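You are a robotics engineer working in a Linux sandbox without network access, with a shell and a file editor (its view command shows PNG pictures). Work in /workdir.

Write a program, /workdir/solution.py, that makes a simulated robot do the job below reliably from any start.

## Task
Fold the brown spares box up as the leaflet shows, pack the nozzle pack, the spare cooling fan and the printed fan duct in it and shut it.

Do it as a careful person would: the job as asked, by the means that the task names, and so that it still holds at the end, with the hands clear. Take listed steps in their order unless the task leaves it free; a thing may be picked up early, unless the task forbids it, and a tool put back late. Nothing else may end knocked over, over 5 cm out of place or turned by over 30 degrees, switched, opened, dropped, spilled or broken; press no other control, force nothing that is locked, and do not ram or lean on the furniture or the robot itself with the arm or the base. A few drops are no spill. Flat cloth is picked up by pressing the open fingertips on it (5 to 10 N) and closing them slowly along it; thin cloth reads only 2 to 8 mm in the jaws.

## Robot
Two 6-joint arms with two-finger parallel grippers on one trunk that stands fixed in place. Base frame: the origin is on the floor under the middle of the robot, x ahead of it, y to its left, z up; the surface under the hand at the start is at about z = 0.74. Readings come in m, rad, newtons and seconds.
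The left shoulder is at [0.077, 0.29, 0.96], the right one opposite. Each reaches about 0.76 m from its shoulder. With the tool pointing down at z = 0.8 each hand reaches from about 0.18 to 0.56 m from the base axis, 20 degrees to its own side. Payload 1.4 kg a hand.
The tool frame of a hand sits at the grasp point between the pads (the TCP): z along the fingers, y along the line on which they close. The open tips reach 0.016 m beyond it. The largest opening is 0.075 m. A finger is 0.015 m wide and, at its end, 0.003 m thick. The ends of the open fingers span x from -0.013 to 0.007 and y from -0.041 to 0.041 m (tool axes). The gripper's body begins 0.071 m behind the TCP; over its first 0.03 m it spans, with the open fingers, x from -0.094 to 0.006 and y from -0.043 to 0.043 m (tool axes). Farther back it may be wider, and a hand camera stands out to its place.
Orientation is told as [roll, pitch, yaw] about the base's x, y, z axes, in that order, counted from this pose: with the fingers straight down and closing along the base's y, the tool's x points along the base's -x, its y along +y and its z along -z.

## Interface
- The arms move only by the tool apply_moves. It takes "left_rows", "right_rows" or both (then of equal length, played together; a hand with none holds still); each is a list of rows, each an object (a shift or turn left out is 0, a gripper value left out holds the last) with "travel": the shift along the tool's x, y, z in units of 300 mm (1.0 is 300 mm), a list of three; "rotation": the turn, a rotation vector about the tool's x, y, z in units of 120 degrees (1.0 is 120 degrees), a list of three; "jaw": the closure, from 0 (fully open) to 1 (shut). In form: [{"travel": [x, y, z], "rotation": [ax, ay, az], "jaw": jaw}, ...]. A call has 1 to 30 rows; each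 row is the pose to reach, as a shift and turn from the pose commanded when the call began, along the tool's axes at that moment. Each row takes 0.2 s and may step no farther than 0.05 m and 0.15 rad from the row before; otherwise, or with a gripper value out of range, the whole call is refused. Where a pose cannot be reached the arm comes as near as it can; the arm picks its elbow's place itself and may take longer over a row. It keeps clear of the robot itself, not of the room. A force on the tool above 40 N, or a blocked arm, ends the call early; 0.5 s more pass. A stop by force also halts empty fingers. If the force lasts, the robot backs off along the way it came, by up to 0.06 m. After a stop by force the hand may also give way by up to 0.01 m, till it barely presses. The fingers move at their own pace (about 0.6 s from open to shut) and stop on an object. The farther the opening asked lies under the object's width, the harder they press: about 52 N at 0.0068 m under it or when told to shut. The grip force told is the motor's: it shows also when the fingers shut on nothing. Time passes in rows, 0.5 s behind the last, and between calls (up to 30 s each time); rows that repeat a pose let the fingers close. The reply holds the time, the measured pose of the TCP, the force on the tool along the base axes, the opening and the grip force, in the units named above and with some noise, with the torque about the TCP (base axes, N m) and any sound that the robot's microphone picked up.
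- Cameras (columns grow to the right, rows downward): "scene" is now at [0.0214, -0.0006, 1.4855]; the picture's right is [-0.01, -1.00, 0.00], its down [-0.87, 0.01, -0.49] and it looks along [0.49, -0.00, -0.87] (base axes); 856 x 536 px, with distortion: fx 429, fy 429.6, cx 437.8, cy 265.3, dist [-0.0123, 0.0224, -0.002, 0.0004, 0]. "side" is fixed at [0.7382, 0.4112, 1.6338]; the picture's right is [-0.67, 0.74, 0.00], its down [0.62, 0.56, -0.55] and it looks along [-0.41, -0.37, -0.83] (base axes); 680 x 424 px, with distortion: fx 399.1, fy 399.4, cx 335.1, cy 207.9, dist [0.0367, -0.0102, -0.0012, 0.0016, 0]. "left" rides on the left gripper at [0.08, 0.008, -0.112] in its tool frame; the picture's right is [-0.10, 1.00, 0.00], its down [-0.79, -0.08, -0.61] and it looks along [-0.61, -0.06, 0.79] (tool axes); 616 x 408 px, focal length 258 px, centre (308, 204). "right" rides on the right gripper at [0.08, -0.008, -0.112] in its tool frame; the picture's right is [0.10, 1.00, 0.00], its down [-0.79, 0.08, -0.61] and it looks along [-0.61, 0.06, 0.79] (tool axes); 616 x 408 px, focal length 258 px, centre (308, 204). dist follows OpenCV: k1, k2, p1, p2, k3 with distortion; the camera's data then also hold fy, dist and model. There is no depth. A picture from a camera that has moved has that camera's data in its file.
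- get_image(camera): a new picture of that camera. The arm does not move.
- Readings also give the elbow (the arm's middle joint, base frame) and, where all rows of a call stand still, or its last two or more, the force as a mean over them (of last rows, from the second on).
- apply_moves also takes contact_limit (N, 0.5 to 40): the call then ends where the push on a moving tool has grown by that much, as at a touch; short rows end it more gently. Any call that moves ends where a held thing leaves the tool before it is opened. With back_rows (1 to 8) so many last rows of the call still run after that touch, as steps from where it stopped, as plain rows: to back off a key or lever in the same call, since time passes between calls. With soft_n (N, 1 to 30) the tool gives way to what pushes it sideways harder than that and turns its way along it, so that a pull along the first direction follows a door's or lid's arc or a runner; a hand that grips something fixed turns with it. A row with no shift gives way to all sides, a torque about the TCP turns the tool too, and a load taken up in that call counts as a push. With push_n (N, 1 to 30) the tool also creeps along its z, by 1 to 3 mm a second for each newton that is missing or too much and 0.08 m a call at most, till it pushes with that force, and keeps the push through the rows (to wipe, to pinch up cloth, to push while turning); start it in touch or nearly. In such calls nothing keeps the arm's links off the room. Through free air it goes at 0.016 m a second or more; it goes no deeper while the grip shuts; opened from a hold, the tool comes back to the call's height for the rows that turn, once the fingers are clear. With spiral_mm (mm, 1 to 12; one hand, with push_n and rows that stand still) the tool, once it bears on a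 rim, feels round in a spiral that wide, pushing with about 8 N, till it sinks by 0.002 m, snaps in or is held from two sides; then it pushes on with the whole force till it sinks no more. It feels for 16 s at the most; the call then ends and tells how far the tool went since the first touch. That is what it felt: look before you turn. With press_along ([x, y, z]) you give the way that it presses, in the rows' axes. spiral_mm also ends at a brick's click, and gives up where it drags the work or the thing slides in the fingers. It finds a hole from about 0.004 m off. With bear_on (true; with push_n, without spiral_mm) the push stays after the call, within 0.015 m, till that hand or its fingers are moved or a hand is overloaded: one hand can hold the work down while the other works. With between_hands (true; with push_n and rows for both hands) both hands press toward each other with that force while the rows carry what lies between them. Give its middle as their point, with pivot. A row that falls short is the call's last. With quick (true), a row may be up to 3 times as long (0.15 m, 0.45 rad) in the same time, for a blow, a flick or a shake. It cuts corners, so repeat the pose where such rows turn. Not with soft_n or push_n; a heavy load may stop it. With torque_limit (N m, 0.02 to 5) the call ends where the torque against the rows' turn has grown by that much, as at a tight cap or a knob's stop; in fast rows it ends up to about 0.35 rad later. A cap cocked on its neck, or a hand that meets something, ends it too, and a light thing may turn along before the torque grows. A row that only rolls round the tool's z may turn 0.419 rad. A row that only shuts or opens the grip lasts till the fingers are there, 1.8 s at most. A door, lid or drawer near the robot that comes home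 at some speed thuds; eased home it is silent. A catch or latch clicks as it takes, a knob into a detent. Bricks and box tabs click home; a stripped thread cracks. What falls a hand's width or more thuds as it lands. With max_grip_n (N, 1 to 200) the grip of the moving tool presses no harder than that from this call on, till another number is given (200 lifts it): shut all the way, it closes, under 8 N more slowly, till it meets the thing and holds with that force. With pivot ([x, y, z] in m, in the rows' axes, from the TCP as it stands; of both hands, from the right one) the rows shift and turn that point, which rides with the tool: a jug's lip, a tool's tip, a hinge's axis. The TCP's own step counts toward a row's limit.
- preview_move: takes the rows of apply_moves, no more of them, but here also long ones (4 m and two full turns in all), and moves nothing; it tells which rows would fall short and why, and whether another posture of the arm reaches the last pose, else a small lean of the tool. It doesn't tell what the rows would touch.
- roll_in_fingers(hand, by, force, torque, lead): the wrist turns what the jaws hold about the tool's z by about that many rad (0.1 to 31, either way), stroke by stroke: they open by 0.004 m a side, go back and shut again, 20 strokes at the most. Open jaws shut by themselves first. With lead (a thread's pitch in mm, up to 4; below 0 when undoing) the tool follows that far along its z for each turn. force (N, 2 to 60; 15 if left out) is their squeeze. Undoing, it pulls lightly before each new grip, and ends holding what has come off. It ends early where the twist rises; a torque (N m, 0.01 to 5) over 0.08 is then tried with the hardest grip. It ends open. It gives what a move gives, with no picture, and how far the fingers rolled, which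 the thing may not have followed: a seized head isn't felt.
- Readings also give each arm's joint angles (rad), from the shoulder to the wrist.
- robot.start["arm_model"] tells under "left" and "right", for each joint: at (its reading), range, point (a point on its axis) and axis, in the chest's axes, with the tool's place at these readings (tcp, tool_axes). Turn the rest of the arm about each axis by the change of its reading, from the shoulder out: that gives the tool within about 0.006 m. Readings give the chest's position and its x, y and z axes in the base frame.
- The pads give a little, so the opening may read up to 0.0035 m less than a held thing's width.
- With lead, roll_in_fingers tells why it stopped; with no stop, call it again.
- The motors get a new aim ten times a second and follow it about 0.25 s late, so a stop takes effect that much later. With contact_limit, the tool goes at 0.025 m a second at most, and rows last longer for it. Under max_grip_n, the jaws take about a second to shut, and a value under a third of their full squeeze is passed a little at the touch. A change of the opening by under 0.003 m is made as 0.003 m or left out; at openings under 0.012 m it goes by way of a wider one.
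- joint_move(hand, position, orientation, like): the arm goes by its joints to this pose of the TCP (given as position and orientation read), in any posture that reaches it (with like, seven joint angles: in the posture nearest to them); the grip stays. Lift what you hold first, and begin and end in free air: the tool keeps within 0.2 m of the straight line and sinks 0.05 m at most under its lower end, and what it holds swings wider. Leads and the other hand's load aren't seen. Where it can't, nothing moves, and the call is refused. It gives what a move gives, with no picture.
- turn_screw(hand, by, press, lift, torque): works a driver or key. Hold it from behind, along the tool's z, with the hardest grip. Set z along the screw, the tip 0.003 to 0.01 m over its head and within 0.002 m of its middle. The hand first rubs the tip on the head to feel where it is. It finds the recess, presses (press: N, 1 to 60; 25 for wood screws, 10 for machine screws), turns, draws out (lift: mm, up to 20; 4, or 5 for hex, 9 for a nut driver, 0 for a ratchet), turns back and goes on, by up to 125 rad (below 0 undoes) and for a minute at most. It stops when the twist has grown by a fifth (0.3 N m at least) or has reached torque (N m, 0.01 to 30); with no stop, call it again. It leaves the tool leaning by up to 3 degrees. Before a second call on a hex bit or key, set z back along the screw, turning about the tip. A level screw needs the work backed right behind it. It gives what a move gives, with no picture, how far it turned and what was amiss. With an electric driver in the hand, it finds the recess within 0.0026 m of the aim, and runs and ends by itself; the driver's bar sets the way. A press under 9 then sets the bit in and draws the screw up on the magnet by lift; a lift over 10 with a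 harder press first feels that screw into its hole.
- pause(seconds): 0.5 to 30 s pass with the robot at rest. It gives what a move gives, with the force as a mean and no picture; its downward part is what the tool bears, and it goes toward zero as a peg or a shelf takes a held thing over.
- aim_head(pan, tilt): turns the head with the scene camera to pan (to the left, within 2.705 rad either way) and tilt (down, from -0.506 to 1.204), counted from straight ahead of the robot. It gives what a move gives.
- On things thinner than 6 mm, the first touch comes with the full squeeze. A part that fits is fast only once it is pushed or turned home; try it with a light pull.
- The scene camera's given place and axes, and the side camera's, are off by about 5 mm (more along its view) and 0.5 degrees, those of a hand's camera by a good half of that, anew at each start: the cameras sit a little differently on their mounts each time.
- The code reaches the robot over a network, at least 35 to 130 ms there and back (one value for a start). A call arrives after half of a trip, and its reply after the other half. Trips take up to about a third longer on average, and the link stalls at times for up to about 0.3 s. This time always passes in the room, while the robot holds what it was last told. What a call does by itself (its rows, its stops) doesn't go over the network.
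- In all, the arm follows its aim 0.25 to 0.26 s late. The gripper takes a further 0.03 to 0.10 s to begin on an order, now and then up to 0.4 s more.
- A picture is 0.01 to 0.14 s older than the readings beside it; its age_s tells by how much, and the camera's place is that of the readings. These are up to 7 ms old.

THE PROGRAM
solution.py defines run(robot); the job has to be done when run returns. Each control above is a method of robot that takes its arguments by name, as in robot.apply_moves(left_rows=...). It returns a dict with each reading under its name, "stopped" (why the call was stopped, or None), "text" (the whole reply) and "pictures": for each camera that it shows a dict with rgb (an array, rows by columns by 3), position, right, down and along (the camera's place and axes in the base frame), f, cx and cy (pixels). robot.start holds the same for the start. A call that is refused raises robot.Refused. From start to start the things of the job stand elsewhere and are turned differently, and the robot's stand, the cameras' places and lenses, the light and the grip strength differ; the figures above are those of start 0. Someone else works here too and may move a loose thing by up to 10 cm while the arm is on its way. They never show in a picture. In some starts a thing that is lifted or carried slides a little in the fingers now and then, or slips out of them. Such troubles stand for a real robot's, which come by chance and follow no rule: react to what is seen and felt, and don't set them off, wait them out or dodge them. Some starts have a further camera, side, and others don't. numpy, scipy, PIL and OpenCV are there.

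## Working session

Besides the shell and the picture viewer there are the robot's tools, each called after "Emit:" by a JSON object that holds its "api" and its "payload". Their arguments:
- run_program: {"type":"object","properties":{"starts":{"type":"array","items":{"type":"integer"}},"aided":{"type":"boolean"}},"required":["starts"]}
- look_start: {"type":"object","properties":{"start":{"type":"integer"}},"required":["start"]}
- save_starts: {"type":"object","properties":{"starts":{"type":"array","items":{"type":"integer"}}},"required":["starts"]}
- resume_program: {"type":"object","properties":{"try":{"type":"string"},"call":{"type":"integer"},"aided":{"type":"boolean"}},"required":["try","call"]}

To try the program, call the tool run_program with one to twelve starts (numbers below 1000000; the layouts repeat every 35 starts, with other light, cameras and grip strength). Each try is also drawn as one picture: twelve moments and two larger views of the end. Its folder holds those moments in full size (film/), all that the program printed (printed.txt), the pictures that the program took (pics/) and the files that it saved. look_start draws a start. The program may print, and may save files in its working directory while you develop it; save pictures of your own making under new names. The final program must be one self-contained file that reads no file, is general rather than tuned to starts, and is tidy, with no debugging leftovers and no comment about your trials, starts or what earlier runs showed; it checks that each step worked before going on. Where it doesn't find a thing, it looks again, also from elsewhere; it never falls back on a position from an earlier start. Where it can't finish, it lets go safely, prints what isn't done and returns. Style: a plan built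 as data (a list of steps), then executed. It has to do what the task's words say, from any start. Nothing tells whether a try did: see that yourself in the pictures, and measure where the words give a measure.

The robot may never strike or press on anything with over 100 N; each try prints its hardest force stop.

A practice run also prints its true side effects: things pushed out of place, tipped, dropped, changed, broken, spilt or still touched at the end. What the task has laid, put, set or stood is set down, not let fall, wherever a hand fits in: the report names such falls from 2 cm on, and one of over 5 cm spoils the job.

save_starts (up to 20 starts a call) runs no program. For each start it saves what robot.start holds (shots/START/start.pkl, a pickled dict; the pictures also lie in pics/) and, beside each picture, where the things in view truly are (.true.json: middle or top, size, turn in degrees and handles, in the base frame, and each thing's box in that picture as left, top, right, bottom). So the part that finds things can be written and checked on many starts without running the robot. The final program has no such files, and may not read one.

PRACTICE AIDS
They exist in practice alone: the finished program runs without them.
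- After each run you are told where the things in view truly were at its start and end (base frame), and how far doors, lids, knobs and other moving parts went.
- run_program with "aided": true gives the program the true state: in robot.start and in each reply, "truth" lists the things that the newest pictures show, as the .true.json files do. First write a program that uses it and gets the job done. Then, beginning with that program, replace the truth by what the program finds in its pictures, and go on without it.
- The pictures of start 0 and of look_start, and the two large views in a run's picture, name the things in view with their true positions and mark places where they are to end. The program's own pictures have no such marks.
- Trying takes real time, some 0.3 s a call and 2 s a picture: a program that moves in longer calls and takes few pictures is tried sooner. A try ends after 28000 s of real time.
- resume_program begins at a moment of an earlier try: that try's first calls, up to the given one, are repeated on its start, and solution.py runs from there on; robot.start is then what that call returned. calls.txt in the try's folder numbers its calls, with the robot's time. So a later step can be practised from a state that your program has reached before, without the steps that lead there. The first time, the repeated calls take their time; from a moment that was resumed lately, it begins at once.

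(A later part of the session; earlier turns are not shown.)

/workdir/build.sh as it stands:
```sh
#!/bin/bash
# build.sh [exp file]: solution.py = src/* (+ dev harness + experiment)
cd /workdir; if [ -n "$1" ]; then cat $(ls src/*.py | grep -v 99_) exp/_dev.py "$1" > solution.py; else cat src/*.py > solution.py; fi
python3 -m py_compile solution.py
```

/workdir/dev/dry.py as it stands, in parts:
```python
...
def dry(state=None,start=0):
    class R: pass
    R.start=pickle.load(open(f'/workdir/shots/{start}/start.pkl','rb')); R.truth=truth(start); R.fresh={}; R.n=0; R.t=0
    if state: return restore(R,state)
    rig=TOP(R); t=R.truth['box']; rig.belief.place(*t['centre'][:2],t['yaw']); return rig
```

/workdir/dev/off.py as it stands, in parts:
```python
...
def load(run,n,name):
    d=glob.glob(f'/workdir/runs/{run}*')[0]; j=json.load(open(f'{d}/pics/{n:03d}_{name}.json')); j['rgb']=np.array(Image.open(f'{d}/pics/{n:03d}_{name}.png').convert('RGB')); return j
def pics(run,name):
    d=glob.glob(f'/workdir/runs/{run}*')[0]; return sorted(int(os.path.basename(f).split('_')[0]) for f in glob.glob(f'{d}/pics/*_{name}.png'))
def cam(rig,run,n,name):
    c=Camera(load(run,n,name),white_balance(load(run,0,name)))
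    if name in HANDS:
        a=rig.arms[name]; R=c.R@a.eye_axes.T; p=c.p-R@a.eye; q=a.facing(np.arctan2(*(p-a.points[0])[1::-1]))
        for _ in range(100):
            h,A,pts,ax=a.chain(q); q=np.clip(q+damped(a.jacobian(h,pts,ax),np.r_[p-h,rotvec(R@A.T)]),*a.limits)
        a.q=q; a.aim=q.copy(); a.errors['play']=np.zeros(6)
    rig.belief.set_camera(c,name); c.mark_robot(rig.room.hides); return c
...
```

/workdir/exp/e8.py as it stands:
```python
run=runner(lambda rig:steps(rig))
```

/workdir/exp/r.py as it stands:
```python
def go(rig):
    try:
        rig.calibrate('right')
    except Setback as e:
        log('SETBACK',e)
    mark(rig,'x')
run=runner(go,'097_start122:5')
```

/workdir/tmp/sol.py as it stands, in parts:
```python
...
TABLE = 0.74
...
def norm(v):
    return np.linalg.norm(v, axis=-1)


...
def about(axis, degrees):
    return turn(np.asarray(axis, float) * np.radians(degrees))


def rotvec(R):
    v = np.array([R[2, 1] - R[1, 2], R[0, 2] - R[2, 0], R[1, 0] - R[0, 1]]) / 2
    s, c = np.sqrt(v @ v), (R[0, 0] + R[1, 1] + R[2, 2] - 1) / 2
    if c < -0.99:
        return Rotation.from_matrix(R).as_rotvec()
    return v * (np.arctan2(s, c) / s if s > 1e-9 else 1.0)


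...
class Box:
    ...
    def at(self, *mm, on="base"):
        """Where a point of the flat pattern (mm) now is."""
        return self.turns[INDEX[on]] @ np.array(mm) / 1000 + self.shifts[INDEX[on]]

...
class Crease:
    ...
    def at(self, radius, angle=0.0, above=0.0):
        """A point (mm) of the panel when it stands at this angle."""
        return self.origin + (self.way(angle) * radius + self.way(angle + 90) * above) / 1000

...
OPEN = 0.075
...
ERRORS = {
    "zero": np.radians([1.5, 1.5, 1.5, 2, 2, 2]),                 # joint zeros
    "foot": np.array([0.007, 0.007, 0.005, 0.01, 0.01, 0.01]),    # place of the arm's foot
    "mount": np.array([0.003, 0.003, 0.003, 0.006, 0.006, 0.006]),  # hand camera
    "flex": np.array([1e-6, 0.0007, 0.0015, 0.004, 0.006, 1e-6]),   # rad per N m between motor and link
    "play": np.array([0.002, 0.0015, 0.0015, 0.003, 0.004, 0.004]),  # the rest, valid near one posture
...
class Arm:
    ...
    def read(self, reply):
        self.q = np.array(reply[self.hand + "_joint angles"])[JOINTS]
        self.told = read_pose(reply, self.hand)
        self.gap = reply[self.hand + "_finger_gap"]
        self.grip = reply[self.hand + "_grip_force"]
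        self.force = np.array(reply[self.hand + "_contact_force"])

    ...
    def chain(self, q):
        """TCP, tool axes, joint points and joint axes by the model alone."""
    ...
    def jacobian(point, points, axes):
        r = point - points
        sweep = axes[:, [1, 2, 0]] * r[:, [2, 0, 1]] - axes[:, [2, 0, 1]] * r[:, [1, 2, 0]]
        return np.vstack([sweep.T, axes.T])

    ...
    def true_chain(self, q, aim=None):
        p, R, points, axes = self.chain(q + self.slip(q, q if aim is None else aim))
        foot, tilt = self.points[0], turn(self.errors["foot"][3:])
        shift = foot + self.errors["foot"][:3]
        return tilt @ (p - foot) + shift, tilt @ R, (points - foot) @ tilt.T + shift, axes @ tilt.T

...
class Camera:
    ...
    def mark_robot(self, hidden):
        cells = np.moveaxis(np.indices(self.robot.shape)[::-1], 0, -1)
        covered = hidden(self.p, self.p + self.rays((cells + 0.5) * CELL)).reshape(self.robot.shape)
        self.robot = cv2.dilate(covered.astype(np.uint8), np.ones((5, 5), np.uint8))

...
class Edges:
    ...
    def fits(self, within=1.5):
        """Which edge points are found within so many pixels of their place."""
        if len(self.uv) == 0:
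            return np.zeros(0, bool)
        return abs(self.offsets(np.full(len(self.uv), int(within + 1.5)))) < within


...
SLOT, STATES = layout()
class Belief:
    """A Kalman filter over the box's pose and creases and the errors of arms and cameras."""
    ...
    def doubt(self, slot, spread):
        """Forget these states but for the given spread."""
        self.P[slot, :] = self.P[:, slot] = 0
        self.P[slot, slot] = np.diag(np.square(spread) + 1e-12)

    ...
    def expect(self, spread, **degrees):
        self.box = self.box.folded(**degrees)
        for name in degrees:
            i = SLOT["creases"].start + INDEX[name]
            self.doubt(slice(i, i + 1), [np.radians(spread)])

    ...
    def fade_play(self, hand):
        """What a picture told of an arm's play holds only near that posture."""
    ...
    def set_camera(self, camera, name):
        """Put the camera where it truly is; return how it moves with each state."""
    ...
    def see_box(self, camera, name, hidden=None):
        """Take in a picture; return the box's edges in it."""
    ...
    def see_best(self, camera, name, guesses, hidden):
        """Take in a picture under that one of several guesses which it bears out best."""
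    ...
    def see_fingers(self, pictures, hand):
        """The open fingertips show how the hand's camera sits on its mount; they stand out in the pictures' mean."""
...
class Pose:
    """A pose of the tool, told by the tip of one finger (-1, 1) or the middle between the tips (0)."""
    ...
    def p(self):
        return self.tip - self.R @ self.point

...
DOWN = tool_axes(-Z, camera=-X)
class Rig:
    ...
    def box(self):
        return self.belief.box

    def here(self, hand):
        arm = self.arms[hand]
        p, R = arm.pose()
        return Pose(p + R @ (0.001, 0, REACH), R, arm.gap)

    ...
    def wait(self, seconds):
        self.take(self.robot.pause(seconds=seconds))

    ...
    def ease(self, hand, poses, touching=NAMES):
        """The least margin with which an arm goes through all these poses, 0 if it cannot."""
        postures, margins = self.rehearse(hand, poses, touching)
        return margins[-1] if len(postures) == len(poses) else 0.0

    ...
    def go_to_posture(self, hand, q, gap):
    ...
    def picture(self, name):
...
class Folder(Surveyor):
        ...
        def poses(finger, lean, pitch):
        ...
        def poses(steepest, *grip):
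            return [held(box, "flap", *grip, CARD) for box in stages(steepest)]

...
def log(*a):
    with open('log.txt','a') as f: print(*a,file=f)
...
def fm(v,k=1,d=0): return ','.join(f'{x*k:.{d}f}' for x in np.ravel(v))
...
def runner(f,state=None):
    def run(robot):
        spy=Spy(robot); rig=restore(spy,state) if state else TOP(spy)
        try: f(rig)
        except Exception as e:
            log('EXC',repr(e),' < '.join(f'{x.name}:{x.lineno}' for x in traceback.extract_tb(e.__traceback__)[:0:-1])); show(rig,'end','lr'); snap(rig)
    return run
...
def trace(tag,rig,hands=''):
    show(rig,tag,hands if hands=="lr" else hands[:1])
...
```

```bash
cd /workdir && nproc && cat > tmp/t4.py <<'E'
import os; os.environ['OMP_NUM_THREADS']=os.environ['OPENBLAS_NUM_THREADS']='1'
import sys; sys.path.insert(0,'dev')
from off import *
from multiprocessing import Pool
np.set_printoptions(precision=1,suppress=True,linewidth=200)
OLD=dict(ERRORS)
def wjog(self,hand,shift):
    arm=self.arms[hand]; s=ERRORS['zero']
    J=arm.jacobian(self.box.p,*arm.true_chain(arm.q)[2:])[:2]*s
    arm.errors['zero']=arm.errors['zero']+s*(np.linalg.pinv(J)@shift)
OJ=Belief.jog
def one(arg):
    run,v=arg
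    ERRORS.update(OLD); Belief.jog=OJ
    if v>0:
        Belief.jog=wjog; ERRORS['zero']=np.radians([.7,.7,.7,2.5,2.5,2.5])
    rig=dry(f'{run}:5'); B=rig.belief; a=rig.arms['right']
    for k,s in ERRORS.items(): B.doubt(SLOT['right',k],s); a.errors[k]=np.zeros(6)
    if v>1: a.errors['foot']=np.array([0.003,0,0,0,-0.015,0])
    ns=pics(run,'right')[1:]; L=open(f'runs/{run}/log.txt').read()
    k=L.split('-- 6 ')[1].split('== mark 6')[0].count('look'); seen=[]
    jogs=[partial(B.jog,'right',s) for s in product((0,-.03,.03),repeat=2)]; cs=[]
    def look(rig,n,g):
        a=rig.arms['right']; c=cam(rig,run,n,'right'); rig.belief.fade_play('right'); t0=rig.here('right').tip-rig.box.p
        e=rig.belief.see_best(c,'right',g,rig.room.hides); ok=e.fits()
        cs.append((norm(rig.here('right').tip-rig.box.p-t0)*1e3,ok.mean()*100)); return c
    for n in ns[:k]: seen.append(look(rig,n,jogs[:1] if seen else jogs))
    a.gap=0.075; B.see_fingers(seen,'right'); cal=np.array(cs[1:]); cs=[]
    sl=slice(SLOT['right','zero'].start,STATES)
    for j,n in enumerate(ns[k:k+4]):
        if run=='099_start122': 
            if j>1: break
            n=(170,214)[j]
        r2=dry(f'{run}:{10+j}'); r2.belief.doubt(sl,np.ones(30)); r2.belief.P[sl,sl]=B.P[sl,sl]; r2.arms['right'].errors=dict(a.errors); a=r2.arms['right']; a.gap=0; B=r2.belief
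        look(r2,n,[lambda:None])
    cs=np.array(cs)
    return cal[:,0].mean(),cal[:,1].mean(),cs[0,0],cs[:,0].mean(),cs[:,1].mean()
if __name__=='__main__':
    runs=[os.path.basename(r) for r in sorted(glob.glob('runs/09[79]*')) if os.path.exists(r+'/mark_11.pkl')]
    V=(0,1,2)
    R=np.array(Pool(4).map(one,[(r,v) for r in runs for v in V])).reshape(len(runs),len(V),-1)
    for r,x in zip(runs,R): print(r[-3:],*x)
    print(R.mean(0))
E
time python3 tmp/t4.py
```

```text
2
115 [ 1.2 80.6  3.1  3.9 65.7] [ 1.3 80.5  2.8  3.8 66. ] [ 1.1 80.6  3.   3.8 66.5]
118 [ 2.2 84.2  1.1  1.6 69.6] [ 2.3 84.3  1.1  1.6 69.8] [ 1.9 84.1  0.9  1.5 69.5]
123 [ 2.3 85.6  5.1  3.8 71.6] [ 2.3 85.5  4.9  3.7 72.2] [ 1.9 85.2  5.1  3.7 72.1]
124 [12.  73.1 15.2  9.8 64.6] [11.5 72.9 15.6 10.3 64.9] [11.5 72.8 16.  10.2 64.8]
126 [ 4.  83.5  3.5  5.9 59.8] [ 3.8 83.6  3.6  5.6 61.5] [ 3.8 83.6  3.7  5.5 61.6]
127 [ 2.6 76.   2.6  2.4 72. ] [ 3.1 76.2  3.4  2.4 72.4] [ 2.7 76.1  2.9  2.4 72.3]
129 [ 2.  84.6  2.4  3.8 67.1] [ 2.3 84.9  2.3  3.7 67. ] [ 2.2 84.4  2.7  3.8 67.4]
130 [ 4.2 80.9  6.9  3.7 72.2] [ 3.9 80.2  6.9  3.7 72.2] [ 3.8 79.9  6.9  3.6 72.3]
131 [ 1.9 74.7  3.3  2.1 69.4] [ 1.9 74.7  3.3  2.1 69.5] [ 1.9 74.7  3.8  2.2 69.4]
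132 [ 2.6 84.7  1.6  3.6 74.1] [ 2.4 85.   1.9  3.5 74.1] [ 2.1 84.8  1.6  3.5 73.9]
133 [ 3.6 83.8  3.4  4.2 71.1] [ 3.6 83.8  3.3  4.2 70.5] [ 3.2 83.5  3.4  4.2 70.1]
122 [ 6.4 74.1 21.  19.4 59.7] [ 5.9 73.6 20.7 19.2 60.2] [ 5.9 73.7 20.9 19.5 59.7]
134 [ 2.3 83.6  1.7  2.9 78.1] [ 2.2 83.6  1.8  2.8 77.9] [ 2.6 83.9  1.1  2.6 77.6]
135 [ 1.8 80.7  6.3  4.2 65.8] [ 1.6 80.7  6.2  4.1 65.7] [ 1.3 80.6  6.2  4.  65.5]
136 [ 1.7 84.9  4.7  4.3 69.9] [ 1.6 85.3  4.9  4.3 69.7] [ 1.9 85.1  4.4  4.1 70.4]
137 [ 1.1 86.8  2.7  2.3 75.7] [ 1.2 86.6  2.5  2.2 75.9] [ 1.  86.6  2.8  2.2 76. ]
138 [ 1.6 79.7  2.2  5.3 65.8] [ 1.5 80.4  2.1  5.3 66.2] [ 1.2 79.5  1.6  5.3 66.3]
139 [ 2.5 75.3  2.2  4.7 74. ] [ 2.6 75.8  2.4  4.7 73.9] [ 2.2 75.4  2.   4.7 73.8]
140 [ 2.3 83.2  4.2  4.6 66. ] [ 2.4 83.   4.1  4.5 66.4] [ 2.3 83.1  4.1  4.6 66.3]
141 [ 1.7 84.8  7.5  5.7 71.8] [ 1.4 84.9  7.2  5.5 72.3] [ 1.5 84.9  7.5  5.7 71.8]
142 [ 3.4 76.2  2.1  3.2 64.8] [ 2.9 75.8  2.7  3.4 64.5] [ 3.5 76.1  2.6  3.4 64.1]
143 [ 2.3 78.7  3.2  3.4 69.8] [ 2.4 78.7  3.4  3.3 69.6] [ 2.1 78.4  3.3  3.3 70.1]
144 [ 2.5 83.4  2.1  2.3 76.3] [ 2.  83.4  2.1  2.3 76.5] [ 2.  83.7  1.4  2.1 76.6]
[[ 3.  81.   4.7  4.7 69.3]
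 [ 2.9 81.   4.7  4.6 69.5]
 [ 2.8 80.9  4.7  4.6 69.5]]
real	0m59.947s
user	1m56.539s
sys	0m0.825s
```

```bash
cd /workdir && cat > tmp/t2.py <<'E'
import os; os.environ['OMP_NUM_THREADS']=os.environ['OPENBLAS_NUM_THREADS']='1'
import sys; sys.path.insert(0,'dev')
from off import *
np.set_printoptions(precision=1,suppress=True,linewidth=200)
OUT={}
for run in ('099_start122','097_start124','097_start126','097_start133'):
  out=OUT[run]=[]; ns=pics(run,'right')[1:]; L=open(f'runs/{run}/log.txt').read()
  k=L.split('-- 6 ')[1].split('== mark 6')[0].count('look'); print(run)
  for n,m in [(n,6) for n in ns[:k]]+([] if '122' in run else [(ns[k+j],10+j) for j in range(4)]):
    rig=dry(f'{run}:{m+(m>6)}'); B=rig.belief; a=rig.arms['right']; B.box=dry(f'{run}:{5 if m==6 else m}').box; a.gap=0 if m>6 else .075
    c=cam(rig,run,n,'right'); p0,R0=c.p.copy(),c.R.copy(); mount=a.errors['mount'].copy()
    B.doubt(SLOT['right','mount'],[.01,.01,.01,.03,.03,.03]); B.doubt(SLOT['box'],[1e-5]*6)
    def g(d):
        a.errors['mount']=a.errors['mount']+np.r_[d,0,0,0]
    e=B.see_best(c,'right',[partial(g,d) for d in [(0,0,0),*.008*np.eye(3),*-.008*np.eye(3)]],rig.room.hides)
    B.doubt(SLOT['right','mount'],[.003,.003,.003,.01,.01,.01]); e=B.see_box(c,'right',rig.room.hides)
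    ok=e.fits()
    Rt=c.told[1]@a.eye_axes.T; tt=c.told[0]-Rt@a.eye; R=c.R@a.eye_axes.T; t=c.p-R@a.eye
    print(n,ok.sum(),len(ok),'q',np.round(a.q,2).tolist(),'vs model',(c.p-p0)*1e3,'TCP',(t-tt)*1e3,round(norm(t-tt)*1e3),np.degrees(rotvec(R@Rt.T)))
    out.append((a.q.copy(),c.p.copy(),c.R.copy(),ok.mean()))
pickle.dump(OUT,open('tmp/poses.pkl','wb'))
E
python3 tmp/t2.py
```

```text
099_start122
87 190 220 q [0.89, 1.0, 0.6, 1.36, 1.77, 0.87] vs model [ 3.1 -2.6 -0.7] TCP [10.3 24.3  0.2] 26 [ 3.4 -5.9 -1.8]
90 236 320 q [0.77, 1.0, 1.01, 0.92, 1.15, 0.33] vs model [-3.7  0.4 -0. ] TCP [ 0.9 21.4 -1.8] 21 [ 2.6 -6.8 -1.6]
92 192 261 q [0.89, 1.07, 0.85, 1.02, 1.36, -0.49] vs model [-1.7 -2.7  0.8] TCP [ 1.3 20.  -0.1] 20 [ 3.4 -6.1 -1.7]
94 274 331 q [0.69, 0.8, 1.53, 0.36, 1.3, 0.51] vs model [-7.   2.4  1.1] TCP [-2.8 20.4 11.2] 23 [ 2.7 -6.8 -1.8]
97 239 341 q [0.97, 0.68, 1.63, 0.45, 1.8, -0.05] vs model [-8.7  2.9 -1.7] TCP [-8.4 24.3  8.8] 27 [ 4.9 -6.5 -1.9]
097_start124
87 182 209 q [0.84, 0.83, 0.89, 1.21, 1.77, 0.82] vs model [ 4.6 -0.5  0.9] TCP [  4.7 -18.7 -12.8] 23 [-6.4  1.9  2.7]
89 237 327 q [0.78, 1.16, 0.63, 0.96, 1.16, 0.4] vs model [-4.7  3.1  1.5] TCP [ -8.2 -14.4 -23.1] 28 [-5.7  1.3  2.7]
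92 213 315 q [0.86, 0.89, 1.14, 0.71, 1.36, -0.45] vs model [ 9.3 -1.1  1.5] TCP [ 15.6 -18.6 -17.4] 30 [-6.4  0.9  2.2]
94 270 346 q [0.68, 0.8, 1.52, 0.17, 1.29, 0.54] vs model [ 4.2 -0.9  1. ] TCP [  9.5 -12.5 -23.5] 28 [-6.   1.4  1.8]
96 239 333 q [0.95, 0.66, 1.64, 0.24, 1.79, -0.01] vs model [ 6.6 -4.2 -1. ] TCP [ 17.6 -20.4 -18.3] 33 [-7.3  0.7  1.6]
206 230 395 q [0.68, 1.23, 0.65, 0.74, 1.04, 0.03] vs model [-10.7   3.9   2.2] TCP [-16.3 -12.9 -23.3] 31 [-5.5  1.7  2.1]
226 211 336 q [1.02, 0.61, 1.83, 0.11, 1.46, -1.24] vs model [ 2.5  5.7 -1.1] TCP [ 14.2  -6.9 -21.9] 27 [-7.2 -0.2  1.4]
246 324 444 q [0.82, 0.92, 1.23, 0.64, 1.27, 0.87] vs model [1.9 2.3 2. ] TCP [  2.4 -16.4 -19.3] 25 [-5.9  1.   1.5]
264 228 367 q [0.69, 1.17, 0.78, 0.7, 1.05, -0.76] vs model [-9.8  5.4  0.7] TCP [-10.  -10.1 -23.1] 27 [-5.6  1.9  0.9]
097_start126
76 160 184 q [0.9, 1.01, 0.57, 1.37, 1.77, 0.88] vs model [-2.5  1.  -3.4] TCP [  9.9 -14.  -14.8] 23 [-4.4  0.2  1.6]
79 300 342 q [0.82, 0.98, 1.01, 0.8, 1.17, 0.43] vs model [ 1.5  2.5 -0.4] TCP [ 10.8  -6.  -17.3] 21 [-3.9 -0.1  1.2]
81 198 253 q [0.93, 0.97, 1.02, 0.78, 1.38, -0.41] vs model [2.7 2.1 0.9] TCP [ 10.3  -7.5 -13.6] 19 [-4.4  0.6  1. ]
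83 261 343 q [0.74, 0.71, 1.65, 0.13, 1.33, 0.58] vs model [ 2.4  1.9 -1.6] TCP [ 13.3  -7.  -18.5] 24 [-4.1 -0.   0.7]
86 243 333 q [1.03, 0.6, 1.71, 0.27, 1.83, 0.04] vs model [ 0.9  2.3 -2. ] TCP [ 14.   -8.7 -14.3] 22 [-5.  -0.5  0.8]
153 232 399 q [0.64, 1.04, 1.14, 0.36, 0.92, 0.07] vs model [-2.9 -1.5  0.6] TCP [  5.7  -6.6 -14.5] 17 [-3.6  0.1 -0.1]
173 193 338 q [1.04, 0.58, 1.98, -0.09, 1.41, -1.17] vs model [ 0.6 11.1 -6. ] TCP [  7.3   2.8 -23.3] 25 [-4.5 -0.9  0.5]
196 333 427 q [0.85, 0.74, 1.63, 0.22, 1.13, 0.19] vs model [ 5.  -0.1  2.8] TCP [ 13.6  -6.9 -14.3] 21 [-4.3 -0.1  1.1]
215 267 418 q [0.69, 1.18, 0.79, 0.69, 1.06, 0.03] vs model [-4.3  4.9 -0.8] TCP [  3.2  -0.9 -15.8] 16 [-3.8  0.3  0.4]
097_start133
77 166 176 q [0.89, 0.98, 0.62, 1.35, 1.78, 0.88] vs model [ 1.7 -1.  -0.5] TCP [  5.  -20.  -10.5] 23 [-4.6  2.8  2.6]
80 248 286 q [0.82, 0.99, 1.01, 0.77, 1.2, 0.44] vs model [2.  0.9 0.2] TCP [  7.6 -16.8 -12.8] 22 [-3.7  0.6  2.8]
82 183 245 q [0.94, 0.99, 0.98, 0.79, 1.41, -0.38] vs model [ 4.3 -0.6  1.3] TCP [ 10.  -18.7 -11.7] 24 [-4.6  0.8  2.7]
84 249 301 q [0.75, 0.73, 1.63, 0.13, 1.36, 0.61] vs model [2.6 0.7 0.7] TCP [  6.4 -17.2 -14.6] 23 [-4.6  0.8  2.8]
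87 293 330 q [1.04, 0.62, 1.7, 0.26, 1.87, 0.07] vs model [ 2.5  0.3 -0.9] TCP [  9.5 -18.1 -13.5] 25 [-6.1  0.7  2.5]
194 243 373 q [0.68, 0.94, 1.36, 0.05, 1.11, 0.19] vs model [-0.7  0.9  1.6] TCP [  4.5 -16.6 -13.8] 22 [-4.3  0.4  1.7]
213 242 313 q [1.08, 0.66, 1.75, 0.2, 1.53, -1.16] vs model [1.1 1.1 0. ] TCP [  6.7 -15.9 -15.3] 23 [-5.4 -0.2  2.5]
233 315 432 q [0.85, 0.76, 1.6, 0.23, 1.16, 0.23] vs model [4.5 2.1 2.5] TCP [  9.4 -14.2 -11.7] 21 [-4.2  1.   2.9]
252 327 432 q [0.69, 1.2, 0.75, 0.7, 1.09, 0.07] vs model [-4.9  1.1 -1.5] TCP [ -0.1 -17.  -15.7] 23 [-3.5  1.6  1.4]
```

```bash
cd /workdir && cat > exp/views.py <<'E'
def go(rig):
    rng=np.random.default_rng(1); data=[]; hand='right'; a=rig.arms[hand]
    while len(data)<36:
        R=about(Z,rng.uniform(-50,150))@about(X,rng.uniform(-35,35))@about(Y,rng.uniform(-30,10))@DOWN
        pose=Pose(rig.box.at(rng.uniform(-120,100),rng.uniform(-200,20),rng.uniform(95,190)),R)
        if rig.ease(hand,[pose],())<0.12: continue
        eye=pose.p+R@a.eye; d=R@a.eye_axes[:,2]; hit=rig.box.R.T@(eye+d*(TABLE-eye[2])/d[2]-rig.box.p)
        if d[2]>-0.5 or abs(hit[0])>0.12 or not -0.13<hit[1]<0.15: continue
        try: rig.go(hand,pose)
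        except Setback as e: log(e); continue
        c=rig.picture(hand); data.append((a.q.copy(),a.aim.copy(),rig.robot.reply['pictures'][hand]))
    pickle.dump(data,open('views.pkl','wb'))
run=runner(go,STATE)
E
(echo "STATE='099_start122:6'"; cat exp/views.py) > exp/r.py; ./build.sh exp/r.py
```

```text
(no output)
```

Emit:
{"api": "resume_program", "payload": {"try": "099_start122", "call": 76, "aided": true}}

```text
start 122: the program ran to its end; ended at 333 s after 73 calls; force stops 1, the hardest at 40 N; side effects: none; picture: runs/100_start122/film.png
truly, at the start (base frame, m): brown spares box middle [0.494, 0.134, 0.741], turned 25.0 degrees; nozzle pack middle [0.429, -0.167, 0.758], turned 25.0 degrees; brown spares box inside top [0.494, 0.136, 0.743], turned 25.0 degrees; spare cooling fan middle [0.5, -0.321, 0.759], turned 25.0 degrees; printed fan duct middle [0.464, -0.244, 0.759], turned 25.0 degrees; spares order board middle [0.466, -0.249, 0.744], turned 25.0 degrees; brown spares box left back ear middle [0.354, 0.172, 0.741], turned to 0.0 degrees (shut 90.0, open 0.0); brown spares box left side middle [0.394, 0.087, 0.741], turned to -0.0 degrees (shut 90.0, open 0.0); brown spares box left front ear middle [0.434, 0.001, 0.741], turned to -0.0 degrees (shut 90.0, open 0.0); brown spares box left lid wing middle [0.325, 0.26, 0.741], turned to 0.0 degrees (shut 90.0, open 0.0); brown spares box back wall middle [0.455, 0.219, 0.741], turned to -0.0 degrees (shut 90.0, open 0.0); brown spares box inner wall middle [0.557, -0.001, 0.741], turned to 0.0 degrees (shut 90.0, open 0.0); brown spares box lid middle [0.417, 0.299, 0.741], turned to -0.0 degrees (shut 90.0, open 0.0); brown spares box wall top middle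 [0.546, 0.024, 0.741], turned to -0.0 degrees (shut 90.0, open 0.0); brown spares box front wall middle [0.534, 0.049, 0.741], turned to -0.0 degrees (shut 90.0, open 0.0); brown spares box lid flap middle [0.382, 0.375, 0.741], turned to 0.0 degrees (shut 90.0, open 0.0)
truly, at the end (base frame, m): brown spares box middle [0.405, 0.208, 0.742], turned 1.0 degrees; nozzle pack middle [0.429, -0.167, 0.758], turned 25.0 degrees; brown spares box inside top [0.405, 0.209, 0.743], turned 1.0 degrees; spare cooling fan middle [0.5, -0.321, 0.759], turned 25.0 degrees; printed fan duct middle [0.464, -0.244, 0.759], turned 25.0 degrees; brown spares box inner wall middle [0.407, 0.058, 0.742], turned to -0.0 degrees (shut 90.0, open 0.0); brown spares box wall top middle [0.407, 0.086, 0.742], turned to -0.0 degrees (shut 90.0, open 0.0); brown spares box front wall middle [0.406, 0.114, 0.742], turned to 0.3 degrees (shut 90.0, open 0.0); brown spares box right front ear middle [0.498, 0.114, 0.766], turned to -6.2 degrees (shut 90.0, open 0.0); brown spares box left front ear middle [0.295, 0.112, 0.742], turned to 0.3 degrees (shut 90.0, open 0.0); brown spares box right side middle [0.494, 0.208, 0.766], turned to 85.4 degrees (shut 90.0, open 0.0); brown spares box left side middle [0.294, 0.207, 0.742], turned to 1.1 degrees (shut 90.0, open 0.0); brown spares box left lid wing middle [0.303, 0.392, 0.742], turned to 0.1 degrees (shut 90.0, open 0.0); brown spares box lid flap middle [0.403, 0.474, 0.741], turned to 0.0 degrees (shut 90.0, open 0.0); brown spares box lid middle [0.404, 0.39, 0.742], turned to 0.0 degrees (shut 90.0, open 0.0); brown spares box left back ear middle [0.294, 0.3, 0.742], turned to 0.6 degrees (shut 90.0, open 0.0)
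truly, parts that move: brown spares box left back ear turns from 90 (shut) to 0 (open) degrees: 0 at the start, 0 to 0.6 on the way, 0.6 at the end; brown spares box left side turns from 90 (shut) to 0 (open) degrees: -0 at the start, -0 to 1.2 on the way, 1.1 at the end; brown spares box left front ear turns from 90 (shut) to 0 (open) degrees: -0 at the start, -0 to 0.3 on the way, 0.3 at the end; brown spares box left lid wing turns from 90 (shut) to 0 (open) degrees: 0 at the start, 0 to 0.1 on the way, 0.1 at the end; brown spares box back wall turns from 90 (shut) to 0 (open) degrees: -0 at the start, -0.2 to 0.5 on the way, -0 at the end; brown spares box inner wall turns from 90 (shut) to 0 (open) degrees: 0 at the start, 0 to 0 on the way, -0 at the end; brown spares box lid turns from 90 (shut) to 0 (open) degrees: -0 at the start, -0 to -0 on the way, 0 at the end; brown spares box wall top turns from 90 (shut) to 0 (open) degrees: -0 at the start, -0 to -0 on the way, -0 at the end
```

```bash
cd /workdir && cat runs/100_start122/log.txt | cut -c1-150; cat > tmp/t5.py <<'E'
import os; os.environ['OMP_NUM_THREADS']=os.environ['OPENBLAS_NUM_THREADS']='1'
import sys; sys.path.insert(0,'dev')
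from off import *
from multiprocessing import Pool
np.set_printoptions(precision=1,suppress=True,linewidth=200)
RUN,ST=sys.argv[1:3]
data=pickle.load(open(f'runs/{RUN}/views.pkl','rb'))
def one(i):
    q,aim,pic=data[i]
    rig=dry(ST); B=rig.belief; a=rig.arms['right']; a.gap=.075; a.q,a.aim=q,aim; a.errors['play']*=0
    c=Camera(pic,rig.gains['right']); B.set_camera(c,'right'); c.mark_robot(rig.room.hides); p0,R0=c.p.copy(),c.R.copy()
    B.doubt(SLOT['right','mount'],[.01,.01,.01,.03,.03,.03]); B.doubt(SLOT['box'],[1e-5]*6); B.expect(5,sideR=B.box['sideR'],fearR=0,bearR=0)
    def g(d): a.errors['mount']=a.errors['mount']+np.r_[d,0,0,0]
    e=B.see_best(c,'right',[partial(g,d) for d in [(0,0,0),*.01*np.eye(3),*-.01*np.eye(3)]],rig.room.hides)
    B.doubt(SLOT['right','mount'],[.01,.01,.01,.03,.03,.03])
    for k in ('zero','foot','flex','play'): B.doubt(SLOT['right',k],np.zeros(6))
    e=B.see_box(c,'right',rig.room.hides); ok=e.fits(); s=SLOT['right','mount']
    return q,aim,c.p.copy(),c.R.copy(),ok.sum(),len(ok),B.P[s,s],c.p-p0,rotvec(c.R@R0.T)
if __name__=='__main__':
    out=Pool(2).map(one,range(len(data))); pickle.dump(out,open(f'tmp/{RUN}.pkl','wb'))
    for i,o in enumerate(out): print(i,np.round(o[0],2).tolist(),o[4],o[5],o[7]*1e3,np.degrees(o[8]),round(1e3*np.sqrt(np.trace(o[6][:3,:3])),1))
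E
./build.sh exp/e8.py; python3 tmp/t5.py 100_start122 099_start122:6
```

```text
0 [1.12, 0.62, 1.55, 0.71, 1.89, -0.96] 205 316 [-5.7  2.8 -1.2] [-0.4 -0.1  0.1] 1.3
1 [1.1, 0.48, 1.65, 0.74, 1.76, -0.53] 249 343 [-5.7  1.5 -1.9] [-0.1  0.1  0.1] 1.2
2 [0.83, 0.99, 0.73, 1.21, 1.83, -0.94] 240 299 [ 5.7 -2.1 -1.2] [-0.3  0.6 -0.1] 1.8
3 [1.05, 1.01, 0.83, 1.22, 1.78, -1.21] 196 254 [-6.8 -0.5  2. ] [-0.3  0.1 -0. ] 1.2
4 [1.01, 0.79, 1.1, 1.19, 1.59, -1.0] 195 287 [-6.5  0.2  1.3] [-0.3  0.2  0. ] 1.3
5 [0.87, 0.75, 1.1, 1.1, 1.91, -0.97] 204 231 [-4.8 -0.5  2.4] [0.1 0.3 0.2] 2.5
6 [0.92, 0.68, 1.43, 0.84, 1.74, 1.08] 221 257 [-4.2  0.2  0.7] [ 0.1 -0.2 -0.1] 1.2
7 [0.79, 0.61, 1.31, 1.07, 1.44, 0.04] 234 320 [-6.4 -1.6 -0.9] [ 0.2 -0.1 -0.3] 1.4
8 [0.84, 0.94, 0.77, 0.95, 1.61, -1.57] 322 443 [-0.5 -7.7 -8.5] [ 0.6  0.5 -0.7] 1.5
9 [0.91, 1.06, 0.78, 0.96, 1.31, 0.63] 221 281 [ 4.5 -2.2 -2.2] [-0.2  0.1 -0.1] 0.9
10 [0.86, 1.01, 0.8, 1.34, 1.17, 0.16] 177 258 [ 4.1 -2.8 -1.7] [-0.2  0.1 -0.1] 1.4
11 [0.94, 0.98, 0.89, 1.16, 2.02, -0.66] 195 237 [-7.1 -0.   2.3] [0.2 0.  0.5] 1.9
12 [0.87, 0.34, 1.9, 0.53, 1.57, 1.22] 248 295 [-5.1  1.2 -3.2] [ 0.1 -0.2  0.2] 1.5
13 [0.81, 0.65, 1.38, 1.04, 1.15, -0.27] 247 370 [-5.   0.3  0.9] [ 0.  -0.  -0.1] 1.0
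14 [0.87, 0.71, 1.08, 1.19, 1.76, -1.03] 204 264 [-7.7  0.3  1.5] [-0.   0.2  0.3] 2.2
15 [0.78, 0.9, 0.91, 1.11, 1.28, 0.68] 215 281 [ 2.8 -2.7 -0.9] [ 0.  0. -0.] 1.0
16 [0.85, 0.74, 1.36, 0.84, 1.78, -0.26] 208 327 [-4.5  1.1  0.5] [ 0.1 -0.   0.1] 1.0
17 [0.97, 0.79, 1.04, 0.99, 1.53, -1.02] 198 258 [-6.8  0.8  2.9] [-0.2  0.   0.3] 1.4
18 [0.78, 0.82, 0.95, 1.35, 1.57, -0.06] 225 302 [-4.1 -0.7 -0.1] [ 0.1 -0.1 -0.1] 1.8
19 [0.99, 0.96, 0.93, 1.02, 1.47, -1.43] 187 244 [-7.1  2.2  2.7] [-0.3  0.1  0.3] 1.1
20 [0.84, 0.87, 0.95, 1.14, 1.34, 1.46] 216 287 [-3.3 -2.  -0.6] [-0.2 -0.2 -0.1] 1.8
21 [0.73, 0.56, 1.29, 1.12, 1.22, 0.18] 250 333 [-6.5 -1.1  0.1] [ 0.3 -0.  -0. ] 1.5
22 [1.08, 1.03, 0.81, 1.11, 1.89, 1.94] 197 248 [-8.6 -1.8  1.2] [-0.1 -0.4  0.2] 2.4
23 [0.66, 0.91, 0.96, 1.31, 1.26, -0.99] 220 284 [ 3.3 -2.1 -0.5] [-0.   0.5 -0.2] 1.1
24 [0.84, 1.09, 0.64, 1.03, 1.19, 1.08] 200 241 [ 9.7 -3.5 -4.1] [-0.3  0.3 -0.2] 1.2
25 [0.82, 0.9, 0.99, 1.2, 1.42, -0.47] 251 324 [-2.3 -0.7  1.5] [-0.1  0.3 -0.1] 1.0
26 [0.99, 0.8, 1.11, 1.34, 1.75, -0.47] 102 125 [-8.5  0.8 -0.2] [ 0.1 -0.2  0. ] 3.7
27 [0.95, 0.72, 1.18, 1.03, 1.48, 0.69] 231 309 [-8.1 -0.3 -0.2] [ 0.1 -0.4  0.2] 1.1
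28 [1.04, 1.12, 0.65, 1.32, 2.08, -0.48] 214 270 [-2.  -1.3  1.1] [-0.1  0.2  0.1] 1.5
29 [0.87, 0.5, 1.48, 0.76, 1.43, -1.26] 209 281 [-5.7  0.6  1.2] [-0.2  0.1  0.2] 1.6
30 [0.87, 0.39, 1.76, 0.64, 1.61, -1.14] 218 284 [-4.8  1.4 -1.7] [0.  0.1 0. ] 1.6
31 [1.09, 0.38, 1.7, 0.82, 1.89, -0.46] 267 324 [-5.4  1.7 -1.1] [-0.2  0.1  0.3] 1.5
32 [0.72, 0.59, 1.6, 0.74, 1.3, -1.43] 213 315 [-3.7  2.1  0.5] [-0.1  0.2  0.1] 0.9
33 [0.71, 0.61, 1.4, 0.91, 1.16, 0.98] 280 348 [-4.3 -0.8  1. ] [ 0.1 -0.1 -0.3] 1.1
34 [0.85, 0.96, 0.79, 1.27, 1.62, 0.24] 202 297 [ 1.2 -1.6 -0.5] [ 0.   0.1 -0. ] 1.1
35 [0.73, 0.42, 1.85, 0.46, 1.28, -1.58] 224 318 [-3.9  2.5 -0.7] [-0.2  0.2  0.1] 1.1cat: runs/100_start122/log.txt: No such file or directory
```

```bash
cd /workdir && cat > tmp/t6.py <<'E'
import sys; sys.path.insert(0,'dev')
from off import *
import matplotlib; matplotlib.use('Agg'); import matplotlib.pyplot as plt
out=pickle.load(open('tmp/100_start122.pkl','rb')); rig=dry('099_start122:6'); a=rig.arms['right']
M=[];C=[]
for q,*_ in out:
    _,R,at,ax=a.chain(q)
    places=np.array([at[0],(at[1]+at[2])/2,(at[2]+at[3])/2,(at[3]+at[4])/2,at[5],at[5]+0.04*R[:,2]])
    M.append(9.81*np.array([0,1.47,.98,.47,.4,.6])@places)
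M=np.array(M); r=np.array([o[7] for o in out])*1e3; C=np.array([o[2] for o in out])
f,A=plt.subplots(1,3,figsize=(13,4))
for ax,x in zip(A,(M[:,0],M[:,1],C[:,0])):
    for k in range(3): ax.plot(x,r[:,k],'o',ms=4)
    for i in range(len(x)): ax.text(x[i],r[i,0],str(i),fontsize=7)
plt.tight_layout(); plt.savefig('tmp/m.png',dpi=80)
E
python3 tmp/t6.py
```

```text
Traceback (most recent call last):
  File "/workdir/tmp/t6.py", line 3, in <module>
    import matplotlib; matplotlib.use('Agg'); import matplotlib.pyplot as plt
    ^^^^^^^^^^^^^^^^^
ModuleNotFoundError: No module named 'matplotlib'
```

View /workdir/tmp/m.png

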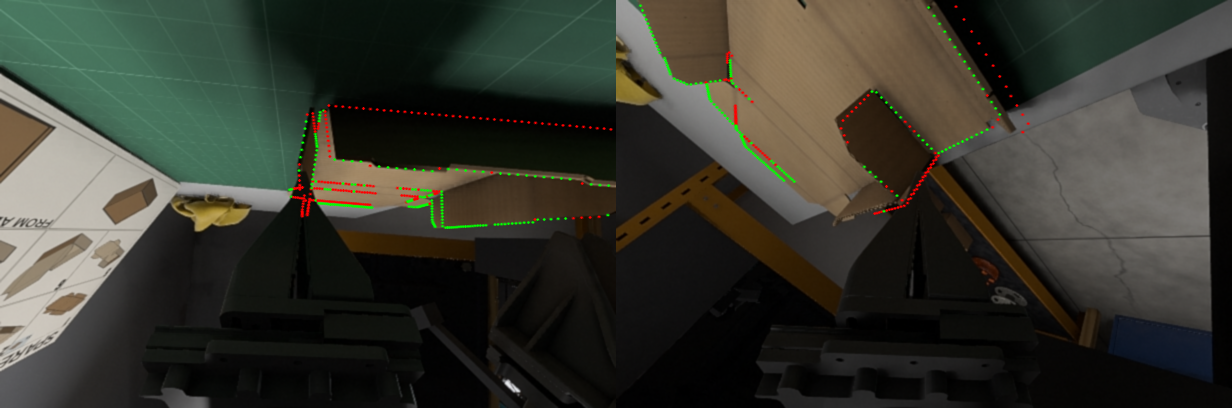

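```bash
cd /workdir && cat > tmp/t6.py <<'E'
import sys; sys.path.insert(0,'dev')
from off import *
np.set_printoptions(precision=1,suppress=True,linewidth=200)
out=pickle.load(open('tmp/100_start122.pkl','rb')); rig=dry('099_start122:6'); a=rig.arms['right']
data=pickle.load(open('runs/100_start122/views.pkl','rb'))
rows=[]
for i,(q,aim,p,Rc,*o) in enumerate(out):
    t,R,at,ax=a.chain(q)
    places=np.array([at[0],(at[1]+at[2])/2,(at[2]+at[3])/2,(at[3]+at[4])/2,at[5],at[5]+0.04*R[:,2]])
    M=9.81*np.array([0,1.47,.98,.47,.4,.6])@places
    told=np.array(data[i][2]['position'])
    rows.append((round(M[0],1),i,fm(t,1e3),'res',fm(o[3],1e3,1),'told-chain',fm(told-t-R@a.eye,1e3,1),'aim-q',fm(aim-q,1e3)))
for r in sorted(rows): print(*r)
E
python3 tmp/t6.py
```

```text
6.6 31 296,3,909 res -5.4,1.7,-1.1 told-chain 0.3,-0.0,-0.0 aim-q 3,6,-8,4,6,-1
6.8 1 292,37,881 res -5.7,1.5,-1.9 told-chain 0.1,-0.3,-0.0 aim-q -4,-4,1,3,-6,1
7.1 0 329,61,867 res -5.7,2.8,-1.2 told-chain -0.4,0.4,0.3 aim-q 3,8,-1,-7,8,-5
7.8 12 292,40,874 res -5.1,1.2,-3.2 told-chain -0.1,0.1,-0.1 aim-q -1,-6,9,-12,-2,3
8.2 30 367,-6,887 res -4.8,1.4,-1.7 told-chain 0.0,-0.1,0.0 aim-q 1,-1,-4,-0,4,4
8.6 4 336,60,887 res -6.5,0.2,1.3 told-chain 0.4,-0.1,0.1 aim-q -7,-0,1,-1,-3,3
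8.6 22 335,189,852 res -8.6,-1.8,1.2 told-chain -0.3,0.1,-0.1 aim-q 3,8,-7,2,7,-0
8.7 26 319,2,891 res -8.5,0.8,-0.2 told-chain -0.1,0.0,0.4 aim-q 2,-8,1,11,5,4
8.8 3 373,92,862 res -6.8,-0.5,2.0 told-chain 0.1,-0.1,0.1 aim-q -1,5,0,4,-6,-7
8.8 29 384,54,920 res -5.7,0.6,1.2 told-chain 0.1,-0.1,-0.3 aim-q -5,-8,9,-8,-4,-9
8.9 27 293,99,897 res -8.1,-0.3,-0.2 told-chain 0.1,0.1,0.2 aim-q -0,-7,1,-2,-2,3
9.0 35 391,7,863 res -3.9,2.5,-0.7 told-chain 0.2,0.1,-0.3 aim-q -1,-4,1,-2,0,-2
9.1 6 327,64,845 res -4.2,0.2,0.7 told-chain 0.2,-0.1,0.0 aim-q -0,-9,3,-5,-3,5
9.1 17 375,106,903 res -6.8,0.8,2.9 told-chain 0.1,0.1,-0.1 aim-q 4,8,-5,3,-1,-8
9.2 19 374,136,849 res -7.1,2.2,2.7 told-chain 0.2,0.6,0.1 aim-q 5,10,-15,12,-0,-8
9.2 28 390,67,877 res -2.0,-1.3,1.1 told-chain 0.1,0.1,0.5 aim-q 2,10,-7,8,3,-7
9.5 13 292,28,881 res -5.0,0.3,0.9 told-chain 0.1,0.2,0.3 aim-q -3,10,-13,10,-2,-6
9.7 14 408,9,934 res -7.7,0.3,1.5 told-chain 0.0,0.3,-0.1 aim-q 3,0,2,-3,6,-11
9.8 7 336,10,904 res -6.4,-1.6,-0.9 told-chain -0.0,-0.2,-0.4 aim-q -7,-6,-6,7,-7,-9
9.9 5 431,3,923 res -4.8,-0.5,2.4 told-chain 0.3,-0.4,0.3 aim-q -10,10,-26,5,1,-4
9.9 16 386,4,845 res -4.5,1.1,0.5 told-chain 0.0,-0.2,-0.2 aim-q 4,1,-16,11,7,-4
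9.9 21 321,19,940 res -6.5,-1.1,0.1 told-chain 0.5,0.1,-0.1 aim-q -4,-4,-3,5,-7,-8
9.9 32 393,-3,844 res -3.7,2.1,0.5 told-chain 0.1,0.3,0.3 aim-q -1,8,-4,-7,-1,-5
10.0 11 421,32,878 res -7.1,-0.0,2.3 told-chain 0.0,0.2,0.1 aim-q 2,-2,-4,1,7,-10
10.3 33 330,61,911 res -4.3,-0.8,1.0 told-chain 0.4,0.2,0.4 aim-q -5,-2,0,-0,-3,3
10.4 9 343,173,856 res 4.5,-2.2,-2.2 told-chain 0.2,0.3,-0.3 aim-q 2,10,-2,-2,-2,4
10.4 10 301,87,877 res 4.1,-2.8,-1.7 told-chain 0.1,-0.5,0.1 aim-q -6,-2,-5,6,-5,-11
10.4 20 342,132,904 res -3.3,-2.0,-0.6 told-chain -0.5,0.2,-0.4 aim-q -2,-9,2,2,-1,2
10.6 25 366,33,861 res -2.3,-0.7,1.5 told-chain -0.1,-0.1,0.0 aim-q 1,-5,-3,7,8,1
10.6 34 370,60,882 res 1.2,-1.6,-0.5 told-chain 0.1,0.6,-0.0 aim-q 3,2,4,-6,8,-7
10.7 18 366,-3,908 res -4.1,-0.7,-0.1 told-chain -0.2,0.4,0.3 aim-q 0,10,-14,9,4,8
11.1 2 466,26,903 res 5.7,-2.1,-1.2 told-chain 0.4,0.1,0.0 aim-q -4,16,-22,9,2,-10
11.1 8 496,106,927 res -0.5,-7.7,-8.5 told-chain 0.2,-0.0,-0.2 aim-q -1,13,-19,10,1,-5
11.1 15 361,100,896 res 2.8,-2.7,-0.9 told-chain 0.3,-0.3,0.3 aim-q -7,11,-8,1,-7,-2
11.2 24 363,186,895 res 9.7,-3.5,-4.1 told-chain -0.2,0.3,-0.2 aim-q 5,-3,20,-20,1,5
11.8 23 402,-14,864 res 3.3,-2.1,-0.5 told-chain 0.2,0.0,-0.1 aim-q -3,-5,-8,7,-4,-5
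```

```bash
cd /workdir && cat > exp/r.py <<'E'
def go(rig):
    data=pickle.load(open('/workdir/runs/100_start122/views.pkl','rb')); ref=None
    def grey(n): return cv2.cvtColor(np.array(rig.robot.get_image(camera=n)['pictures'][n]['rgb'],np.uint8),cv2.COLOR_RGB2GRAY)
    def flow(a,b,mask=None):
        p=cv2.goodFeaturesToTrack(a,300,0.02,10,mask=mask); q,s,_=cv2.calcOpticalFlowPyrLK(a,b,p,None); d=(q-p)[s[:,0]>0,0]; return fm(np.median(d,0),1,1)
    ref=grey('scene')
    for i in (3,24,22,9,24,31,2):
        rig.go_to_posture('right',data[i][0],OPEN)
        a=grey('right'); s=grey('scene'); rig.wait(2); b=grey('right'); s2=grey('scene')
        log(i,'scene',flow(ref,s),flow(ref,s2),'hand drift',flow(a,b),'vs before',flow(cv2.cvtColor(np.array(data[i][2]['rgb'],np.uint8),cv2.COLOR_RGB2GRAY),b),rig.robot.reply.get('chest position'),fm(rig.arms['right'].force))
    rig.wait(0.5); log(rig.robot.reply['text'])
run=runner(go,'099_start122:6')
E
./build.sh exp/r.py
```

```text
(no output)
```

Emit:
{"api": "resume_program", "payload": {"try": "099_start122", "call": 76, "aided": true}}

```text
start 122: the program ran to its end; ended at 245 s after 47 calls; force stops 0; side effects: none; picture: runs/101_start122/film.png
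truly, at the start (base frame, m): brown spares box middle [0.494, 0.134, 0.741], turned 25.0 degrees; nozzle pack middle [0.429, -0.167, 0.758], turned 25.0 degrees; brown spares box inside top [0.494, 0.136, 0.743], turned 25.0 degrees; spare cooling fan middle [0.5, -0.321, 0.759], turned 25.0 degrees; printed fan duct middle [0.464, -0.244, 0.759], turned 25.0 degrees; spares order board middle [0.466, -0.249, 0.744], turned 25.0 degrees; brown spares box left back ear middle [0.354, 0.172, 0.741], turned to 0.0 degrees (shut 90.0, open 0.0); brown spares box left side middle [0.394, 0.087, 0.741], turned to -0.0 degrees (shut 90.0, open 0.0); brown spares box left front ear middle [0.434, 0.001, 0.741], turned to -0.0 degrees (shut 90.0, open 0.0); brown spares box left lid wing middle [0.325, 0.26, 0.741], turned to 0.0 degrees (shut 90.0, open 0.0); brown spares box back wall middle [0.455, 0.219, 0.741], turned to -0.0 degrees (shut 90.0, open 0.0); brown spares box inner wall middle [0.557, -0.001, 0.741], turned to 0.0 degrees (shut 90.0, open 0.0); brown spares box lid middle [0.417, 0.299, 0.741], turned to -0.0 degrees (shut 90.0, open 0.0); brown spares box wall top middle [0.546, 0.024, 0.741], turned to -0.0 degrees (shut 90.0, open 0.0); brown spares box front wall middle [0.534, 0.049, 0.741], turned to -0.0 degrees (shut 90.0, open 0.0); brown spares box lid flap middle [0.382, 0.375, 0.741], turned to 0.0 degrees (shut 90.0, open 0.0)
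truly, at the end (base frame, m): brown spares box middle [0.405, 0.208, 0.742], turned 1.0 degrees; nozzle pack middle [0.429, -0.167, 0.758], turned 25.0 degrees; brown spares box inside top [0.405, 0.209, 0.743], turned 1.0 degrees; spare cooling fan middle [0.5, -0.321, 0.759], turned 25.0 degrees; printed fan duct middle [0.464, -0.244, 0.759], turned 25.0 degrees; brown spares box right front ear middle [0.498, 0.114, 0.766], turned to -6.2 degrees (shut 90.0, open 0.0); brown spares box inner wall middle [0.407, 0.058, 0.742], turned to -0.0 degrees (shut 90.0, open 0.0); brown spares box wall top middle [0.407, 0.086, 0.742], turned to -0.0 degrees (shut 90.0, open 0.0); brown spares box front wall middle [0.406, 0.114, 0.742], turned to 0.3 degrees (shut 90.0, open 0.0); brown spares box right side middle [0.494, 0.208, 0.766], turned to 85.4 degrees (shut 90.0, open 0.0); brown spares box left front ear middle [0.295, 0.112, 0.742], turned to 0.3 degrees (shut 90.0, open 0.0); brown spares box left lid wing middle [0.303, 0.392, 0.742], turned to 0.1 degrees (shut 90.0, open 0.0); brown spares box lid flap middle [0.403, 0.474, 0.741], turned to 0.0 degrees (shut 90.0, open 0.0); brown spares box lid middle [0.404, 0.39, 0.742], turned to 0.0 degrees (shut 90.0, open 0.0); brown spares box left side middle [0.294, 0.207, 0.742], turned to 1.1 degrees (shut 90.0, open 0.0); brown spares box right back ear middle [0.496, 0.301, 0.766], turned to -6.6 degrees (shut 90.0, open 0.0)
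truly, parts that move: brown spares box left back ear turns from 90 (shut) to 0 (open) degrees: 0 at the start, 0 to 0.6 on the way, 0.6 at the end; brown spares box left side turns from 90 (shut) to 0 (open) degrees: -0 at the start, -0 to 1.1 on the way, 1.1 at the end; brown spares box left front ear turns from 90 (shut) to 0 (open) degrees: -0 at the start, -0 to 0.3 on the way, 0.3 at the end; brown spares box left lid wing turns from 90 (shut) to 0 (open) degrees: 0 at the start, 0 to 0.1 on the way, 0.1 at the end; brown spares box back wall turns from 90 (shut) to 0 (open) degrees: -0 at the start, -0 to -0 on the way, -0 at the end; brown spares box inner wall turns from 90 (shut) to 0 (open) degrees: 0 at the start, 0 to 0 on the way, -0 at the end; brown spares box lid turns from 90 (shut) to 0 (open) degrees: -0 at the start, -0 to -0 on the way, 0 at the end; brown spares box wall top turns from 90 (shut) to 0 (open) degrees: -0 at the start, -0 to -0 on the way, -0 at the end
```

```bash
cd /workdir && cat runs/101_start122/log.txt | cut -c1-200
```

```text
3 scene 0.0,-0.0 0.0,0.0 hand drift -0.0,-0.0 vs before 2.0,-1.5 None -1,-2,-0
24 scene 0.0,-0.0 0.0,-0.0 hand drift -0.0,0.0 vs before -0.3,0.2 None -2,-2,0
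22 scene 0.0,-0.0 0.0,0.0 hand drift 0.1,0.0 vs before 0.1,0.0 None 1,2,1
9 scene 0.0,0.0 0.0,0.0 hand drift 0.0,-0.0 vs before -2.4,-0.0 None -0,-0,-1
24 scene 0.0,-0.0 0.0,-0.0 hand drift -0.6,-0.4 vs before -0.0,1.1 None -2,-2,-2
31 scene 0.0,-0.0 0.0,0.0 hand drift -0.1,0.1 vs before 0.6,0.1 None 1,2,1
2 scene 0.0,0.0 0.0,-0.0 hand drift -0.0,-0.0 vs before 0.8,1.3 None -2,-2,-1
t: 244.9
left_position: [0.2972, 0.4724, 0.994]
left_orientation: [0.005, 0.051, 0.559]
left_contact_force: [1.7, 0.4, 0.2]
left_mean force: [1.62, 0.79, 0.79]
left_ft_torque: [-0.03, -0.02, -0.01]
left_finger_gap: 0.0749
left_grip_force: 0.1
left_joint angles: [-0.616, 0.297, 0.0, 1.436, 1.457, 1.58, -0.058]
left_elbow: [0.139, 0.3561, 1.2118]
right_position: [0.4665, 0.0242, 0.9033]
right_orientation: [-0.331, 0.084, 1.725]
right_contact_force: [-2.6, -2.0, -0.3]
right_mean force: [-2.4, -2.77, -0.57]
right_ft_torque: [0.0, -0.07, -0.04]
right_finger_gap: 0.075
right_grip_force: 0.1
right_joint angles: [0.824, 0.984, 0.0, 0.738, 1.203, 1.838, -0.942]
right_elbow: [0.2231, -0.1239, 1.106]
chest position: [-0.0001, -0.0001, 0.9599]
chest axes: [[1.0, 0.0, 0.0], [0.0, 1.0, 0.0], [0.0, 0.0, 1.0]]
head pan, tilt: [0.098, 1.0]
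stops so far: 1, the hardest at 40 N
```

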